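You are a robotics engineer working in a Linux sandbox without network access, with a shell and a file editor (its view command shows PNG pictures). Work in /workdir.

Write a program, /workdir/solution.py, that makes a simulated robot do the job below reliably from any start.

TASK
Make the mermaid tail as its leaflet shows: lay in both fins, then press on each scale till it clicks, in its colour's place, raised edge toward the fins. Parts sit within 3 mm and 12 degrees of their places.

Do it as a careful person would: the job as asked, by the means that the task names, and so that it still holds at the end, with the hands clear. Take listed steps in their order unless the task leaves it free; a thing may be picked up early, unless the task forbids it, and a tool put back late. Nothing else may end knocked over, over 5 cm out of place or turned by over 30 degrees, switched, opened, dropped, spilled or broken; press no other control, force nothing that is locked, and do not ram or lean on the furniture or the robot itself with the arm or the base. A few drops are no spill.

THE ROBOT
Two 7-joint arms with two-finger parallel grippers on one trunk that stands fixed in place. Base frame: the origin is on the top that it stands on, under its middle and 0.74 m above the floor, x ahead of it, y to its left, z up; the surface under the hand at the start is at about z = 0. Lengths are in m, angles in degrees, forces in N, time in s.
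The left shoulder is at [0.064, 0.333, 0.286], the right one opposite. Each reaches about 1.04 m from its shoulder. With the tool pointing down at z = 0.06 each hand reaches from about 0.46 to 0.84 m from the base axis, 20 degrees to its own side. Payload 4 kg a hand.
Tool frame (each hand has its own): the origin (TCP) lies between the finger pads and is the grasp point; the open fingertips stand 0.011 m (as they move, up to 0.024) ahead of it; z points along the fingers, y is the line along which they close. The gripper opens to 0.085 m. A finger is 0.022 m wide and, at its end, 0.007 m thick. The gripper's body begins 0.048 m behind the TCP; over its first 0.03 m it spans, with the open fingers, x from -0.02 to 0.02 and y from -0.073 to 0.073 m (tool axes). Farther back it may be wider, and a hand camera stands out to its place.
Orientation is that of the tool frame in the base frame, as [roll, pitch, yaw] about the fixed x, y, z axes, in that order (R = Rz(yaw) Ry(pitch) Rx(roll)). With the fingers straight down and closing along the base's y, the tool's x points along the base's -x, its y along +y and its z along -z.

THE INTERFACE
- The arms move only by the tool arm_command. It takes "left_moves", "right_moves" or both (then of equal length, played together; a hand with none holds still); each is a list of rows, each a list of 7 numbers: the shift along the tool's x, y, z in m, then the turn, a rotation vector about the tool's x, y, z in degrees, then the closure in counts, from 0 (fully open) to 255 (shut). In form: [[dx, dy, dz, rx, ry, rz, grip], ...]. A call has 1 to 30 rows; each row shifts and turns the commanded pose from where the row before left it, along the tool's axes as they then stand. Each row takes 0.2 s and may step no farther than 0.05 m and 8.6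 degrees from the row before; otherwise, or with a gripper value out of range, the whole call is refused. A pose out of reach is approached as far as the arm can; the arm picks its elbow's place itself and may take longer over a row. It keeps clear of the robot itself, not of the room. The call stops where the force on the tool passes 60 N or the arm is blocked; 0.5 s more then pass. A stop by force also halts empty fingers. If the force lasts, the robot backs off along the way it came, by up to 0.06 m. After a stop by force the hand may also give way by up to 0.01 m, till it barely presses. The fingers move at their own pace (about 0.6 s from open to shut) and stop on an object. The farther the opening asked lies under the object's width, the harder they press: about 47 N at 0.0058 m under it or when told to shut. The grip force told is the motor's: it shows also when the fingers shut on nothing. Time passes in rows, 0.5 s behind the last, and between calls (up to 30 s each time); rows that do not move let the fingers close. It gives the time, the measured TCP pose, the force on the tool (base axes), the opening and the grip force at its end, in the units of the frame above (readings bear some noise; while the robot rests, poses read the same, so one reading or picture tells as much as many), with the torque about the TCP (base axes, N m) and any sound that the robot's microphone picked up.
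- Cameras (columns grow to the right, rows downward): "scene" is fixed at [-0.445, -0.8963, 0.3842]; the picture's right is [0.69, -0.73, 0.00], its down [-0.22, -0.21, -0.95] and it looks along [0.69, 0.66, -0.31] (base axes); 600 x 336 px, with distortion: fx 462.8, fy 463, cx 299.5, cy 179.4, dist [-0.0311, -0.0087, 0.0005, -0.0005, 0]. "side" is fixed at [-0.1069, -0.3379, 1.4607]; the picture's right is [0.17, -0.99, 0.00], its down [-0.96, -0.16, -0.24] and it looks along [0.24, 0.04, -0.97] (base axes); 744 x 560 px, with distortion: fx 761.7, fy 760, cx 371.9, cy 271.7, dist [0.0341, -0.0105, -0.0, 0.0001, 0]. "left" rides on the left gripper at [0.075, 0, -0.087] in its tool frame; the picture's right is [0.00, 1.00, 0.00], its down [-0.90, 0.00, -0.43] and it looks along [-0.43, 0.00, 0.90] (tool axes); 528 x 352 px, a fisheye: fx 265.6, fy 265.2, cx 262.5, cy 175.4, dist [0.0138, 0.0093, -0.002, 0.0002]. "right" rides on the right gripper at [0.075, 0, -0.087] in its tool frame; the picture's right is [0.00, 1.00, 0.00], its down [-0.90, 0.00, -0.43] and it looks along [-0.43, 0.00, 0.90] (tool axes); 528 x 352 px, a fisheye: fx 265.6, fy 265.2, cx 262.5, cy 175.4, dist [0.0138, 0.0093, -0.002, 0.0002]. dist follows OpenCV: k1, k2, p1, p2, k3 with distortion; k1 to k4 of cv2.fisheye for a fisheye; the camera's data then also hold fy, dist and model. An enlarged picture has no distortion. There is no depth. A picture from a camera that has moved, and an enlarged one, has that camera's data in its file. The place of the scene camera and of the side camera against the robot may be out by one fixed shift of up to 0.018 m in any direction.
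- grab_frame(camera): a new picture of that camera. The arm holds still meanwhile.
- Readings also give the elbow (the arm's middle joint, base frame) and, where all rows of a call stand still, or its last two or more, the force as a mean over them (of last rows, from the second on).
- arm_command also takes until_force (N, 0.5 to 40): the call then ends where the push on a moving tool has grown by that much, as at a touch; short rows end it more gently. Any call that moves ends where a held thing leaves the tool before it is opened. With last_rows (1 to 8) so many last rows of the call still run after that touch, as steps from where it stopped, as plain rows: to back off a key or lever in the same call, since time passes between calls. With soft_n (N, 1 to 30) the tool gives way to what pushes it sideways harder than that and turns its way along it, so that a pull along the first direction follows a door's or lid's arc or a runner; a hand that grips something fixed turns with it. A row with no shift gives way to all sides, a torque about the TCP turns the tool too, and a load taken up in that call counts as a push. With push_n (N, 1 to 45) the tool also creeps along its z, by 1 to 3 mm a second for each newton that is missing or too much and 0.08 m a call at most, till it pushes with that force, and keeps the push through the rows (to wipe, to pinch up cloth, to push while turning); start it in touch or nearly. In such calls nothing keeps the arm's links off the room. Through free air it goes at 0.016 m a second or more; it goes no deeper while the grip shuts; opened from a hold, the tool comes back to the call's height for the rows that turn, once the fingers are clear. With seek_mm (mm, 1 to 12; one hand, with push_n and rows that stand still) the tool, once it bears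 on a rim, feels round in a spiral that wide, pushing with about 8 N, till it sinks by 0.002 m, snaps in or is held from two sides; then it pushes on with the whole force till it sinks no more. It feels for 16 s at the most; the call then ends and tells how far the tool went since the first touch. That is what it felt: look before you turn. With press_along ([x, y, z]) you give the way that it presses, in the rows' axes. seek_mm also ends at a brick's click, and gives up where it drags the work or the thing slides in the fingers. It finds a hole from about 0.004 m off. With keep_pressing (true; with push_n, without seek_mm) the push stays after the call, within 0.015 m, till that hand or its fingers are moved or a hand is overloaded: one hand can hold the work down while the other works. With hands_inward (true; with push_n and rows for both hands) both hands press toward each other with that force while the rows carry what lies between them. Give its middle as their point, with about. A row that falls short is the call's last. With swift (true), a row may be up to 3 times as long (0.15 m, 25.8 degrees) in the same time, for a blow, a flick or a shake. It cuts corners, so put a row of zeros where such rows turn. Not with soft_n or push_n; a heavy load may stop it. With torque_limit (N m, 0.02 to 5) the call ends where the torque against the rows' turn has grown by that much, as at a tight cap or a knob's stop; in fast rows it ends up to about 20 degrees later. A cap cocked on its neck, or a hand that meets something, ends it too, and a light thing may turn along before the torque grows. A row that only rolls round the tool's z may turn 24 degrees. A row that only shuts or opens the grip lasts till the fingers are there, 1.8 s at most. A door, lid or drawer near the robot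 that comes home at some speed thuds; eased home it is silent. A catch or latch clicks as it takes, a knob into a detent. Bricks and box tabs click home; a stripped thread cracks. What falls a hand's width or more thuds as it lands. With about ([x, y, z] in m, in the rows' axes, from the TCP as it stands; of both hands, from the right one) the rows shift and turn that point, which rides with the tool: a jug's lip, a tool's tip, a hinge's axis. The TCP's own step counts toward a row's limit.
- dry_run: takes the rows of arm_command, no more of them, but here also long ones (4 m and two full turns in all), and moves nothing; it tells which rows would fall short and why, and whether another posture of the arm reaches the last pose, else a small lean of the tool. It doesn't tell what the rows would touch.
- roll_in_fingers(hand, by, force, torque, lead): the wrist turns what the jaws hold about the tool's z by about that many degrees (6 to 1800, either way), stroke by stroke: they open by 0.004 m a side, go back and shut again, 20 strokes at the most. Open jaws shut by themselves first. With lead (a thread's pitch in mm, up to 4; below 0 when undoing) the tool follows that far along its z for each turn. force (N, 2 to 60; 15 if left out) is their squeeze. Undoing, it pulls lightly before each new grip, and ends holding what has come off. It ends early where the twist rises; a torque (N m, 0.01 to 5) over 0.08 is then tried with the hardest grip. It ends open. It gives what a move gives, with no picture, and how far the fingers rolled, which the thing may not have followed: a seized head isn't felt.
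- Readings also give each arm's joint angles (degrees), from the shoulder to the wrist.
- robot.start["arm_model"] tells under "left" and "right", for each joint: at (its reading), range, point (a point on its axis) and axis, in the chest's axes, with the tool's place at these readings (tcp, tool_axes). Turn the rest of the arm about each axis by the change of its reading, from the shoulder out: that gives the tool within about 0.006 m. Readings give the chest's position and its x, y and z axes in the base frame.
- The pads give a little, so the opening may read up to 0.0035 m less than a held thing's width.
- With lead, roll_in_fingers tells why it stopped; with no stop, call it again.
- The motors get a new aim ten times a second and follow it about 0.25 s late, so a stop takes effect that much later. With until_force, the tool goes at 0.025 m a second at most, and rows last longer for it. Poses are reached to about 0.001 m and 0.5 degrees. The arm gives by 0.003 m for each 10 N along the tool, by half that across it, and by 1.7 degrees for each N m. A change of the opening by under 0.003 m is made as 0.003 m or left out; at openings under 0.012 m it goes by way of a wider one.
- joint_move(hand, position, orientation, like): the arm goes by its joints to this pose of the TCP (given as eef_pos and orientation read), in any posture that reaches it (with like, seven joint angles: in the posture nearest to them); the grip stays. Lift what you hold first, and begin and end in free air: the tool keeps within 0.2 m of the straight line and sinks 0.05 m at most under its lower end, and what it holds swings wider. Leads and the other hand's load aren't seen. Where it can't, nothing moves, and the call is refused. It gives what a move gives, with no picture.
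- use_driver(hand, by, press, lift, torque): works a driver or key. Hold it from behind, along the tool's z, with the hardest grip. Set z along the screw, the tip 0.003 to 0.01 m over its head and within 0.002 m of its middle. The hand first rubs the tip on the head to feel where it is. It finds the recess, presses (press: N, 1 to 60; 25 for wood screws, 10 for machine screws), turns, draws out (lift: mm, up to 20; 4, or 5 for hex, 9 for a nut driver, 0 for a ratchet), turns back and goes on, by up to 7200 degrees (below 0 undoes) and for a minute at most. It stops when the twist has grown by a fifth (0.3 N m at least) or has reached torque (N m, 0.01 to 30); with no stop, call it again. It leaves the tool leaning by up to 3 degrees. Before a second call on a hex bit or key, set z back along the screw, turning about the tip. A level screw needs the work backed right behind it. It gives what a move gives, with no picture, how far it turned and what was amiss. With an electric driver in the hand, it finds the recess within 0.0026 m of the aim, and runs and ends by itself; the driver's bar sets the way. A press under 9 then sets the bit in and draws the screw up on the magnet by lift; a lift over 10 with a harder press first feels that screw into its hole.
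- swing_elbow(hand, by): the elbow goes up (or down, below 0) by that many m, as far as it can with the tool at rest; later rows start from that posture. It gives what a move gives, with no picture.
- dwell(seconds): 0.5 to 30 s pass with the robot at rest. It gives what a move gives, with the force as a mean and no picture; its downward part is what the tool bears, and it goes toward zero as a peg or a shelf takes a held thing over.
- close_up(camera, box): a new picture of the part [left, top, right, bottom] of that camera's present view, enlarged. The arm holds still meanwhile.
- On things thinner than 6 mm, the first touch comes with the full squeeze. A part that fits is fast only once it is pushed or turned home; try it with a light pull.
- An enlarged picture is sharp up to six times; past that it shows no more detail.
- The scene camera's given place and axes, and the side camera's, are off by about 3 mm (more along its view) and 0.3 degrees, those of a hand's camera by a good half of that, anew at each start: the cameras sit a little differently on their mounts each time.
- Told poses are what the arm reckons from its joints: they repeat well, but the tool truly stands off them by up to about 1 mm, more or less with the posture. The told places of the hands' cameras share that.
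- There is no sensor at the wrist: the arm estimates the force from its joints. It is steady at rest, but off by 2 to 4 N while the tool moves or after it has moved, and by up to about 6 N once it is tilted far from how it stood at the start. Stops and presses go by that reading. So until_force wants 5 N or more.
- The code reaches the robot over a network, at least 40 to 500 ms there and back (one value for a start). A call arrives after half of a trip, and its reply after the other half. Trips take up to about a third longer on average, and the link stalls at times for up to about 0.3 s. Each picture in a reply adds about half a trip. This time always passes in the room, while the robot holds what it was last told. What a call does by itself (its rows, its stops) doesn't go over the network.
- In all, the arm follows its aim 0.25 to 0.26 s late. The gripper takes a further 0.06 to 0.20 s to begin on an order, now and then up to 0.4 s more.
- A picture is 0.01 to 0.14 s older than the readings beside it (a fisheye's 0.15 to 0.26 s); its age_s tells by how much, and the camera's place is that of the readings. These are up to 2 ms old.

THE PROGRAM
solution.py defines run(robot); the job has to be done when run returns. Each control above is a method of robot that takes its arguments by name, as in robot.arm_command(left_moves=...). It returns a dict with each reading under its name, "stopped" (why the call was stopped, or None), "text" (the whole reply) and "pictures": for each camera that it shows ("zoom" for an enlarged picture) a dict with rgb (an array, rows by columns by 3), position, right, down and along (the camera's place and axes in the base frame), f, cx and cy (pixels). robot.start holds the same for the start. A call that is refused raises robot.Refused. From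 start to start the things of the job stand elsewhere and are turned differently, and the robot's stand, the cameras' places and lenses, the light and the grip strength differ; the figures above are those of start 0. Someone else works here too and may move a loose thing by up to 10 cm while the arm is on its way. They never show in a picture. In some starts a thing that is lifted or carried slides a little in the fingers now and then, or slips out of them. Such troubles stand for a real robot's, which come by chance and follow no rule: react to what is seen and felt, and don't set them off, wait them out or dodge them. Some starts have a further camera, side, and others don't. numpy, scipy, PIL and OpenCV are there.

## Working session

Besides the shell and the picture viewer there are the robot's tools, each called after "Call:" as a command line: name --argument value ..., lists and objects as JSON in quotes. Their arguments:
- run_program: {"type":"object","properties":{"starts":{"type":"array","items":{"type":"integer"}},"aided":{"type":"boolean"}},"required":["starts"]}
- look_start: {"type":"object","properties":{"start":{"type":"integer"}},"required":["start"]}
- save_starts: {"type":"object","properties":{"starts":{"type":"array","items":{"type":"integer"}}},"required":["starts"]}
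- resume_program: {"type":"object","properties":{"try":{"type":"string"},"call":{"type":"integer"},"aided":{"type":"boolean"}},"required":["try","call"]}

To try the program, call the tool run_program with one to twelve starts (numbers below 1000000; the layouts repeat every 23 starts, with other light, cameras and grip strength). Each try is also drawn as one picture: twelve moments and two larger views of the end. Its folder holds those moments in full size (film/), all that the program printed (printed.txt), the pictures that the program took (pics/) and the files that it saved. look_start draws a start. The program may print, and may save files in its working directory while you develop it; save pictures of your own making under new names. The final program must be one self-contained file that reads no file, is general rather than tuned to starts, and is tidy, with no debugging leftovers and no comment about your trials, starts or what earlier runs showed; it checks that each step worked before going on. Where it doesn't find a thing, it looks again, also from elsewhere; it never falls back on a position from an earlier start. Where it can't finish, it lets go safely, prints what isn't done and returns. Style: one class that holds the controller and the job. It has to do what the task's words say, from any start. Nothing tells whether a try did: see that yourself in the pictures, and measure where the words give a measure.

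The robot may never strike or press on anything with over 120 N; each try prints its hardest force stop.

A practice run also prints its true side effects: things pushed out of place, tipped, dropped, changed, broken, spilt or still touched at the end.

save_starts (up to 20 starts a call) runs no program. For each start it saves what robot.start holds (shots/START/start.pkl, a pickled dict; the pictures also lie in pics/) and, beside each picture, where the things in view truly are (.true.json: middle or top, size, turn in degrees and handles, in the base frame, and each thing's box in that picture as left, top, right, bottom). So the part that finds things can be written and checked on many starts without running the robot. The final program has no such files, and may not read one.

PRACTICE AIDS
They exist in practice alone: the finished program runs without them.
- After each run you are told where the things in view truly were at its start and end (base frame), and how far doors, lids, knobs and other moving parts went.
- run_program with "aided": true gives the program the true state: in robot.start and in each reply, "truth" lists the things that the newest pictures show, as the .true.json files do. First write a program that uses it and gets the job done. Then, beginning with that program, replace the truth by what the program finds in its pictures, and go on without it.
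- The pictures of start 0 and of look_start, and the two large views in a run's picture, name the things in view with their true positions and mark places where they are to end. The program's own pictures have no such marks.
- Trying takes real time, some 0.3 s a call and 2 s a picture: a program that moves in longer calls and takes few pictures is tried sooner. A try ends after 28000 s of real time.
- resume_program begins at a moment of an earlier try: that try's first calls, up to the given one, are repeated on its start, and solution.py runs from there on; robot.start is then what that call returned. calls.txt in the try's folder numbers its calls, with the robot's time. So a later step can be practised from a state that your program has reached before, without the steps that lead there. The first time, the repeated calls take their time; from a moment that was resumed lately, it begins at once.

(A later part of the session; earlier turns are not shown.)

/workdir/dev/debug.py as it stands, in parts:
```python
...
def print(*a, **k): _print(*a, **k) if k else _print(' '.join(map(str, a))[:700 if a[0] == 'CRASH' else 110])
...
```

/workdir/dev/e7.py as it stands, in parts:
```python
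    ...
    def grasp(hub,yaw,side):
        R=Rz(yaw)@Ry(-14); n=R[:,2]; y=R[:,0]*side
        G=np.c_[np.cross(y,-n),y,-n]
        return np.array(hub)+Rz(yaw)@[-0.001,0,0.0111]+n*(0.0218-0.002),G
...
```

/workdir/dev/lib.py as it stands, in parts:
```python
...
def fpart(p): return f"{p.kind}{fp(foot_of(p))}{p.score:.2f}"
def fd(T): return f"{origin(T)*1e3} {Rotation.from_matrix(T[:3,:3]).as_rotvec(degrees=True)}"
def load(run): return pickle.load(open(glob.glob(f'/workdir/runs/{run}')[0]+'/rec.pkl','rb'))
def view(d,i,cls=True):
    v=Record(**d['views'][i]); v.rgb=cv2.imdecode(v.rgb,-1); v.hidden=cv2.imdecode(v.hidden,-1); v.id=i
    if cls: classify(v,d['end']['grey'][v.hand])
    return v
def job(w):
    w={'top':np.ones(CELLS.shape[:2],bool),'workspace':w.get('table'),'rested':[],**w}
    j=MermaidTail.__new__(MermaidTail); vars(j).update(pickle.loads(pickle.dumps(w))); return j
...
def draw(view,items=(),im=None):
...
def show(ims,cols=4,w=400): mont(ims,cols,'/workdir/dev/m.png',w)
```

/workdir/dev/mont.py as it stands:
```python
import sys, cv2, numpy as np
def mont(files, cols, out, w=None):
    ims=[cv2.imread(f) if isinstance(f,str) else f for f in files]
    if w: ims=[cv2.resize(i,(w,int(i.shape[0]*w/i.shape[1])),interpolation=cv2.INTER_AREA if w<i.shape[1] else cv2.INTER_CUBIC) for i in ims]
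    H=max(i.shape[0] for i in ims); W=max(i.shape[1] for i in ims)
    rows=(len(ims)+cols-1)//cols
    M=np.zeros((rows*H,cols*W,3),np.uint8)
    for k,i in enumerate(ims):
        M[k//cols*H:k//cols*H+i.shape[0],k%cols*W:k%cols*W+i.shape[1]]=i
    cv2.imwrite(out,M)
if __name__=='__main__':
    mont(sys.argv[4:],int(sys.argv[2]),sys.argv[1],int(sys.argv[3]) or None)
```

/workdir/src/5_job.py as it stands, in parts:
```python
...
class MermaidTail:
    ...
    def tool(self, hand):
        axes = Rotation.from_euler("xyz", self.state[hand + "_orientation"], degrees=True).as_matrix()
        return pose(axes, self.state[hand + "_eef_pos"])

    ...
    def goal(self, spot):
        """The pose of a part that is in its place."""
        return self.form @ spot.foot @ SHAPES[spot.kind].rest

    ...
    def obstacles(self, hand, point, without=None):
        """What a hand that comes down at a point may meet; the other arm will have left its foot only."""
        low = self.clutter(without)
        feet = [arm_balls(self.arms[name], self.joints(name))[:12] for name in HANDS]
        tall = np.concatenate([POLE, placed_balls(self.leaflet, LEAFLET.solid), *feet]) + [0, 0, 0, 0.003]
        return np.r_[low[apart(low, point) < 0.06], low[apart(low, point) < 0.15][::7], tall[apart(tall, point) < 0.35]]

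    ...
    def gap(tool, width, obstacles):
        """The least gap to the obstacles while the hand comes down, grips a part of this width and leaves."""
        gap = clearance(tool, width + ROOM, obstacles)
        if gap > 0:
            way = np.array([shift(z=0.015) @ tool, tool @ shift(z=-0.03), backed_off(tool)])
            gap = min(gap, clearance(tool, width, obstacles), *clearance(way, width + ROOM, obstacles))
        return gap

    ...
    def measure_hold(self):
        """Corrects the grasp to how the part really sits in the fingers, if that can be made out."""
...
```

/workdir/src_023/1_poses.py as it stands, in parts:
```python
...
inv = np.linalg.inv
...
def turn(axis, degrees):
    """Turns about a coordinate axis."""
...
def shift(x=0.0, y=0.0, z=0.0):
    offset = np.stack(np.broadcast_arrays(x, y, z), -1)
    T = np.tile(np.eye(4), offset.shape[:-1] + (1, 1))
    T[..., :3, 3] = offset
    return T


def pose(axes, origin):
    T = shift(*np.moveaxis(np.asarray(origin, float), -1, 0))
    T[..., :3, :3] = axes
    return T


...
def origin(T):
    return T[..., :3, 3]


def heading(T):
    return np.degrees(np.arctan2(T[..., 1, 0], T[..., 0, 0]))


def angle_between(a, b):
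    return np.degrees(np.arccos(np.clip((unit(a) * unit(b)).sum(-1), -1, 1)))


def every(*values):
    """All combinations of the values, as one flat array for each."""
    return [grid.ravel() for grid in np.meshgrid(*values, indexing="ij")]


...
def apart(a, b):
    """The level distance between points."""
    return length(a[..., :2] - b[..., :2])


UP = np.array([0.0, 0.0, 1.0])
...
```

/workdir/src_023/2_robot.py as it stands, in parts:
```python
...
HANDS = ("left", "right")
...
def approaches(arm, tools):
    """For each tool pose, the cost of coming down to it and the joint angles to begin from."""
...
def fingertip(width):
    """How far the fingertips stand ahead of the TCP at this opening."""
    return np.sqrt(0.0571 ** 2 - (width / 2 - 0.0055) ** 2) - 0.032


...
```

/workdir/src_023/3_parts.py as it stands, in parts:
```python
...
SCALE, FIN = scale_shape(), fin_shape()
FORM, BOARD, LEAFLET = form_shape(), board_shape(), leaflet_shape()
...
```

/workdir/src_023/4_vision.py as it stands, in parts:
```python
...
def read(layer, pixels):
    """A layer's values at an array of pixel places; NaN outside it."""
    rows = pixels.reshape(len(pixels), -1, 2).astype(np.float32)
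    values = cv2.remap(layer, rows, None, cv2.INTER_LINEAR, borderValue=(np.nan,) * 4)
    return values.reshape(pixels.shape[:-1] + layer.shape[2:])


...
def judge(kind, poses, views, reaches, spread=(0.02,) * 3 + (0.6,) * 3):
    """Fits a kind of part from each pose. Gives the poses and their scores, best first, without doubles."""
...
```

```bash
cd /workdir && sed -n 50,110p runs/023_start8/log.txt | cut -c1-230; cat > dev/c4.py <<'E'
exec(open('/workdir/dev/lib.py').read())
for r,k in [('8',6),('8',7),('8',8)]:
    d=load('023_start'+r); n,name,w=d['worlds'][k]; j=job(w); kind=name.split()[0]
    j.laid=[s for s in FORM.places if any(s.name==x.name for x in j.laid)]
    spot=[s for s in FORM.places if s.name==name][0]
    p=min(j.loose,key=lambda p:apart(origin(p.pose),origin(j.goal(spot))))
    print(fpart(p))
    g=SCALE.grasps; tools=p.pose@g.tools
    for hand in HANDS:
        cost,_=approaches(j.arms[hand],tools); ob=j.obstacles(hand,origin(p.pose),p)
        res=sorted([(j.gap(tools[i],g.width[i],ob)*1e3,i) for i in np.flatnonzero(np.isfinite(cost))],reverse=True)
        print(hand,[(round(a,1),int(heading(g.tools[i]@turn('z',90))),int(angle_between(g.tools[i][:3,2],-UP)),int(g.cost[i])) for a,i in res[:14]])
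E
python3 dev/c4.py
```

```text
  418  form 66 True [313.2 -12.1 -0.0 y-88.6 t0.0]
  425  stock 22 [66, 67] [ 266.1 -118.6   14. ] 0.7s fin[266.7 -118.5 14.0 y-130.4 t0.0]0.99 missing 0
  425  lies [-0.5  0.4  0. ] [ 0.  -0.   0.2]
  433  stock 23 [68, 69] [ 365.7 -115.9   14. ] 0.6s fin[366.8 -116.2 14.0 y-46.8 t0.0]0.98 missing 0
  441  stock 24 [70, 71] [ 265.7 -118.3   14. ] 1.0s fin[266.4 -118.1 14.0 y-130.3 t0.0]0.98 missing 0
  442  == plan 5 call 260 purple scale 1 of row 1 right purple[393.7 -384.8 12.0 y165.5 t0.0]0.97 cost 143 direct True closing 0 lean 0 slant 14 1.2s
  452  stock 25 [73, 72] [ 393.7 -384.8   23.1] 0.3s purple[393.9 -383.8 12.0 y165.5 t0.0]0.97 missing 0
  460  pick True 0.0499
  467  form 74 True [314.3 -11.5 -0.0 y-88.8 t0.0]
  469  hold 75 True [-2.6 -4.   0. ] [6.5 0.  0. ]
  476  lower 2.0 err [ 0.2 -0. ] F [-1.6 -1.5 -0.1]
  480  form 76 True [314.0 -11.5 -0.0 y-88.8 t0.0]
  484  stock 26 [76, 77] [315.1 -51.5  25.1] 0.4s purple[318.7 -52.7 18.2 y-89.3 t33.4]0.94 missing 0
  484  lies [1.3 3.5 4.2] [-31.4  11.4   2.7]
  488  == plan 6 call 286 purple scale 1 of row 1 None 3.4s
  530  fixtures [78, 79, 80, 81, 82, 83, 84, 85] [313.9 -12.4 0.0 y-88.8 t0.0] leaflet [545.0 -52.3 0.0 y-4.0 t0.0] ['[307.6 -302.8 -0.0 y2.0 t0.0]', '[290.2 309.3 0.0 y2.2 t0.0]']
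  541  stock 27 [86, 87] [344. 464.  16.] 0.4s white[343.5 466.0 0.0 y-12.5 t0.0]1.00 missing 16
  549  stock 28 [88, 89] [324. 324.  16.] 0.5s pink[323.1 322.4 12.0 y137.3 t0.0]1.00 missing 15
  558  stock 29 [90, 91] [240. 292.  16.] 0.7s pink[240.9 290.8 12.0 y19.7 t0.0]1.00 pink[322.9 322.7 12.0 y137.3 t0.0]0.98 missing 14
  573  stock 30 [92, 93] [152. 316.  16.] 0.4s purple[161.6 319.3 4.2 y157.7 t38.3]0.99 missing 13
  588  stock 31 [94, 95] [140. 168.  16.] 0.2s white[138.8 168.1 0.0 y-4.1 t0.0]1.00 missing 12
  595  stock 32 [96, 97] [452. 232.  16.] 0.3s purple[449.9 230.7 0.0 y27.6 t0.0]0.98 missing 11
  603  stock 33 [98, 99] [456. 368.  16.] 0.8s pink[452.5 367.1 0.0 y27.7 t0.0]0.95 missing 10
  611  stock 34 [100, 101] [480.  80.  16.] 0.4s white[480.4 79.2 0.0 y59.6 t0.0]1.00 missing 9
  626  stock 35 [102, 103] [ 216. -464.   16.] 0.6s purple[299.4 -468.4 0.0 y168.9 t0.0]0.99 pink[216.3 -464.5 0.0 y101.1 t0.0]0.99 missing 7
  634  stock 36 [104, 105] [ 220. -332.   16.] 0.2s white[220.9 -334.5 12.0 y169.3 t0.0]0.99 missing 6
  643  stock 37 [106, 107] [ 148. -252.   16.] 0.5s white[152.0 -181.0 0.0 y-6.4 t0.0]1.00 pink[145.7 -251.7 0.0 y50.4 t0.0]0.98 missing 4
  650  stock 38 [108, 109] [328. -56.  16.] 0.6s purple[318.6 -53.2 18.5 y-89.2 t34.0]0.98 missing 3
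  658  stock 39 [110, 111] [ 480. -180.   16.] 0.5s purple[438.8 -259.1 0.0 y-137.0 t0.0]0.98 pink[480.0 -180.4 0.0 y-90.5 t0.0]0.97 missing 1
  666  stock 40 [112, 113] [ 484. -392.   16.] 0.3s pink[485.9 -396.1 0.0 y163.0 t0.0]0.99 missing 0
  669  == plan 7 call 397 purple scale 1 of row 1 None 3.1s
  712  fixtures [114, 115, 116, 117, 118, 119, 120, 121] [314.2 -13.2 0.0 y-88.8 t0.0] leaflet [545.0 -60.3 0.0 y-3.0 t0.0] ['[308.6 -303.9 0.0 y2.1 t0.0]', '[291.0 308.8 0.0 y2.2 t0.0]']
  723  stock 41 [122, 123] [344. 464.  16.] 0.3s white[343.7 465.7 0.0 y-12.6 t0.0]0.98 missing 16
  731  stock 42 [124, 125] [320. 324.  16.] 0.5s pink[323.6 322.3 12.0 y137.3 t0.0]0.99 pink[241.4 290.2 12.0 y19.5 t0.0]1.00 missing 14
  737  stock 43 [126, 127] [452. 232.  16.] 0.2s purple[449.7 229.9 0.0 y27.4 t0.0]0.97 missing 13
  744  stock 44 [128, 129] [456. 368.  16.] 0.3s pink[452.4 366.4 0.0 y27.3 t0.0]0.97 missing 12
  751  stock 45 [130, 131] [480.  80.  16.] 0.3s white[480.0 78.6 0.0 y59.7 t0.0]0.97 missing 11
  764  stock 46 [132, 133] [140. 168.  16.] 0.4s white[138.5 167.6 0.0 y-4.2 t0.0]1.00 missing 10
  773  stock 47 [134, 135] [156. 316.  16.] 0.4s pink[241.4 290.4 12.0 y19.6 t0.0]1.00 purple[161.7 318.9 3.8 y158.4 t38.1]0.98 missing 9
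  784  stock 48 [136, 137] [ 216. -464.   16.] 0.4s purple[299.5 -468.1 0.0 y168.9 t0.0]0.98 pink[216.3 -464.3 0.0 y101.3 t0.0]0.98 missing 7
  794  stock 49 [138, 139] [ 216. -336.   16.] 0.4s white[221.1 -333.6 12.0 y169.0 t0.0]0.99 missing 6
  803  stock 50 [140, 141] [ 148. -252.   16.] 0.4s white[152.7 -180.3 0.0 y-6.5 t0.0]0.99 pink[146.2 -251.1 0.0 y50.6 t0.0]0.98 missing 4
  811  stock 51 [142, 143] [320. -56.  16.] 0.6s purple[317.9 -53.1 17.7 y-89.5 t33.9]0.97 missing 3
  818  stock 52 [144, 145] [ 480. -180.   16.] 0.5s purple[438.8 -258.1 0.0 y-137.0 t0.0]0.98 pink[480.0 -179.6 0.0 y-90.1 t0.0]0.96 missing 1
  826  stock 53 [146, 147] [ 484. -396.   16.] 0.3s pink[485.9 -395.1 0.0 y163.3 t0.0]0.95 missing 0
  827  == plan 8 call 501 purple scale 1 of row 1 right purple[317.9 -53.1 17.7 y-89.5 t33.9]0.97 cost 627 direct False closing 0 lean 56 slant 25 1.4s
  837  stock 54 [149, 148] [323.8 -55.   26.9] 0.6s purple[318.4 -53.2 17.0 y-89.7 t34.2]0.96 missing 0
  844  pick True 0.0499
  851  hold 150 True [-0.1 -0.8  0.1] [ 1.3 -0.   0. ]
  860  lower -0.2 err [ 0.3 -0.4] F [-2.2  0.   2.5]
  868  stock 55 [151, 152] [460.  -40.   11.1] 0.3s purple[460.2 -39.6 0.0 y-119.0 t0.0]0.99 missing 0
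  868  lies [-0.4  0.   0. ] [-0. -0.  1.]
  869  == plan 9 call 525 purple scale 1 of row 1 right purple[438.8 -258.1 0.0 y-137.0 t0.0]0.98 cost 161 direct True closing 0 lean 0 slant 14 0.7s
  877  stock 56 [154, 153] [ 438.8 -258.1   11.1] 0.3s purple[438.6 -258.4 0.0 y-136.2 t0.0]0.99 missing 0
  883  pick True 0.0499
  888  form 155 True [314.3 -11.7 0.0 y-88.8 t0.0]
  891  hold 156 True [ 0.2 -0.2 -0. ] [1.7 0.  0. ]
  897  lower 1.4 err [-0.  -0.1] F [-1.8  0.2  5.8]
  901  form 157 True [314.1 -12.0 -0.0 y-88.8 t0.0]
  906  stock 57 [157, 158] [315.1 -51.6  25.1] 0.8s purple[315.0 -51.8 14.0 y-88.1 t0.0]0.98 missing 0
  906  lies [ 0.1 -0.1 -0. ] [-0.  -0.   0.7]
purple[318.7 -52.7 18.2 y-89.3 t33.4]0.94
left [(np.float64(1.5), 180, 56, 128), (np.float64(1.5), 0, 56, 128), (np.float64(1.4), 180, 46, 125), (np.float64(1.4), 0, 46, 125), (np.float64(1.1), 180, 36, 124), (np.float64(1.1), 0, 36, 124), (np.float64(0.9), 180, 46, 69), (np.float64(0.9), 0, 46, 69), (np.float64(0.8), 180, 56, 84), (np.float64(0.8), 0, 56, 84), (np.float64(0.8), -59, 16, 164), (np.float64(0.8), 120, 16, 164), (np.float64(0.5), -59, 26, 184), (np.float64(0.5), 120, 26, 184)]
right [(np.float64(1.5), 180, 56, 128), (np.float64(1.5), 0, 56, 128), (np.float64(1.4), 180, 46, 125), (np.float64(1.4), 0, 46, 125), (np.float64(1.1), 180, 36, 124), (np.float64(1.1), 0, 36, 124), (np.float64(0.9), 180, 46, 69), (np.float64(0.9), 0, 46, 69), (np.float64(0.8), 180, 56, 84), (np.float64(0.8), 0, 56, 84), (np.float64(0.8), -59, 16, 164), (np.float64(0.8), 120, 16, 164), (np.float64(0.5), -59, 26, 184), (np.float64(0.5), 120, 26, 184)]
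purple[318.6 -53.2 18.5 y-89.2 t34.0]0.98
left [(np.float64(1.5), 180, 46, 125), (np.float64(1.5), 0, 46, 125), (np.float64(1.4), 180, 56, 128), (np.float64(1.4), 0, 56, 128), (np.float64(1.1), -59, 26, 184), (np.float64(1.1), 120, 26, 184), (np.float64(0.9), -59, 36, 184), (np.float64(0.9), 120, 36, 184), (np.float64(0.9), -59, 16, 164), (np.float64(0.9), 120, 16, 164), (np.float64(0.8), 180, 36, 124), (np.float64(0.8), 0, 36, 124), (np.float64(0.7), -59, 46, 185), (np.float64(0.7), 120, 46, 185)]
right [(np.float64(1.5), 180, 46, 125), (np.float64(1.5), 0, 46, 125), (np.float64(1.4), 180, 56, 128), (np.float64(1.4), 0, 56, 128), (np.float64(1.1), -59, 26, 184), (np.float64(1.1), 120, 26, 184), (np.float64(0.9), -59, 36, 184), (np.float64(0.9), 120, 36, 184), (np.float64(0.9), -59, 16, 164), (np.float64(0.9), 120, 16, 164), (np.float64(0.8), 180, 36, 124), (np.float64(0.8), 0, 36, 124), (np.float64(0.7), -59, 46, 185), (np.float64(0.7), 120, 46, 185)]
purple[317.9 -53.1 17.7 y-89.5 t33.9]0.97
left [(np.float64(2.1), 180, 56, 128), (np.float64(2.1), 0, 56, 128), (np.float64(1.4), 180, 46, 125), (np.float64(1.4), 0, 46, 125), (np.float64(1.2), 180, 56, 84), (np.float64(1.2), 0, 56, 84), (np.float64(0.5), 180, 36, 124), (np.float64(0.5), 0, 36, 124), (np.float64(0.4), 180, 46, 69), (np.float64(0.4), 0, 46, 69), (np.float64(0.2), -59, 36, 184), (np.float64(0.2), 120, 36, 184), (np.float64(0.2), -59, 46, 185), (np.float64(0.2), 120, 46, 185)]
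right [(np.float64(2.1), 180, 56, 128), (np.float64(2.1), 0, 56, 128), (np.float64(1.4), 180, 46, 125), (np.float64(1.4), 0, 46, 125), (np.float64(1.2), 180, 56, 84), (np.float64(1.2), 0, 56, 84), (np.float64(0.5), 180, 36, 124), (np.float64(0.5), 0, 36, 124), (np.float64(0.4), 180, 46, 69), (np.float64(0.4), 0, 46, 69), (np.float64(0.2), -59, 36, 184), (np.float64(0.2), 120, 36, 184), (np.float64(0.2), -59, 46, 185), (np.float64(0.2), 120, 46, 185)]
```

```bash
cd /workdir && cat > dev/c5.py <<'E'
exec(open('/workdir/dev/lib.py').read())
d=load('023_start8')
v=view(d,75); held=v.held
j=job(d['worlds'][5][2]); j.held=held
exp=v.tool@inv(held.grasp)
j.snap=lambda *a: view(d,75)
j.tool=lambda h: v.tool
g=held.grasp.copy(); j.measure_hold(); print(fd(g@inv(held.grasp)))
x, z, lean = every([0, -0.006, 0.006], [0, 0.004], [0, -20, 20, -40, 40])
slid = shift(x, 0, z + fingertip(held.width)) @ turn("y", lean) @ shift(z=-fingertip(held.width))
P,S=judge('purple',v.tool@slid@inv(g),[v],[0.006,0.004,0.003,0.002,0.001,0.001],[0.003]*3+[0.1,0.02,0.1])
for p,s in zip(P[:5],S): print(round(s,2),fd(inv(exp)@p))
v74=view(d,74); v76=view(d,76); v77=view(d,77)
show([draw(v,[(SCALE,exp,'')]),draw(v,[(SCALE,v.tool@inv(held.grasp),'')]),draw(v,[(SCALE,P[0],'')]),draw(v74),draw(v76),draw(v77)],3,500)
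E
python3 dev/c5.py
```

```text
[-0.33 -1.99  0.  ] [-0.14  4.83  3.98]
0.79 [-0.36 -0.46  2.06] [-0.14  4.83  3.98]
0.78 [-1.01 -3.33 -0.9 ] [-0.25  2.57  5.69]
0.65 [ 1.78 -1.33 -1.53] [ 5.21 -0.14  3.56]
0.63 [ 2.27 -0.03 -6.73] [26.2  -2.86 12.81]
0.62 [ 2.48 -0.68 -3.48] [12.53 -1.12  6.07]
```

View /workdir/dev/m.png

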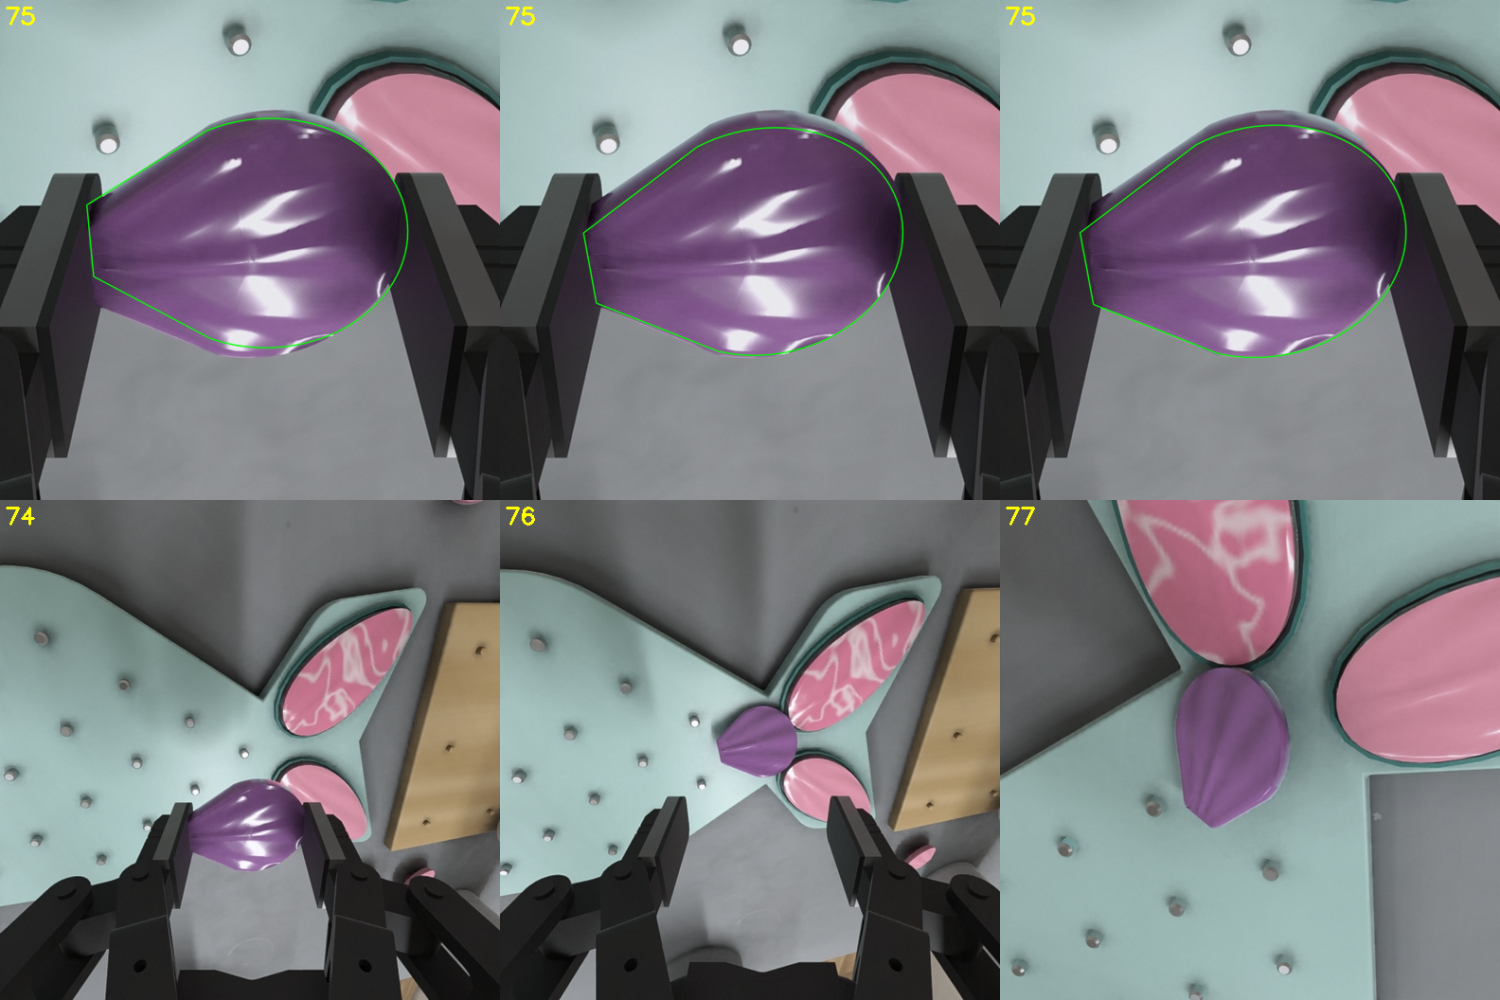

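```bash
cd /workdir && cat > dev/c5.py <<'E'
exec(open('/workdir/dev/lib.py').read())
d=load('023_start8')
v=view(d,75); held=v.held
exp=v.tool@inv(held.grasp)
y,z,roll,yaw=every([-0.004,0,0.004],[-0.003,0,0.003],np.arange(-50,51,10),[-8,0,8])
starts=exp@shift(0,y,z)@turn('z',yaw)@turn('x',roll)
P,S=judge('purple',starts,[v],[0.004,0.003,0.002,0.001,0.001],[0.003]*3+[0.2,0.1,0.2])
for p,s in zip(P[:8],S): print(round(s,2),fd(inv(exp)@p))
show([draw(v,[(SCALE,p,f'{s:.2f}')]) for p,s in zip(P[:3],S)],3,500)
E
python3 dev/c5.py
```

```text
1.0 [ 0.02 -0.5   2.01] [-0.12  8.91 -0.35]
0.95 [-1.18  0.9   2.86] [-1.87  4.99  3.63]
0.85 [-0.12 -0.11 -0.21] [-70.88   0.42   9.72]
0.8 [-1.5   2.06  1.34] [-77.04  -1.87  10.96]
0.77 [-0.01  0.59  1.89] [ -1.76   7.76 -19.24]
0.77 [-0.21  0.54  2.79] [-0.25  8.44 -8.97]
0.71 [2.81 1.54 0.34] [14.44 -4.67  8.77]
0.69 [ 1.6  -0.47  2.11] [-60.68   6.95   2.99]
```

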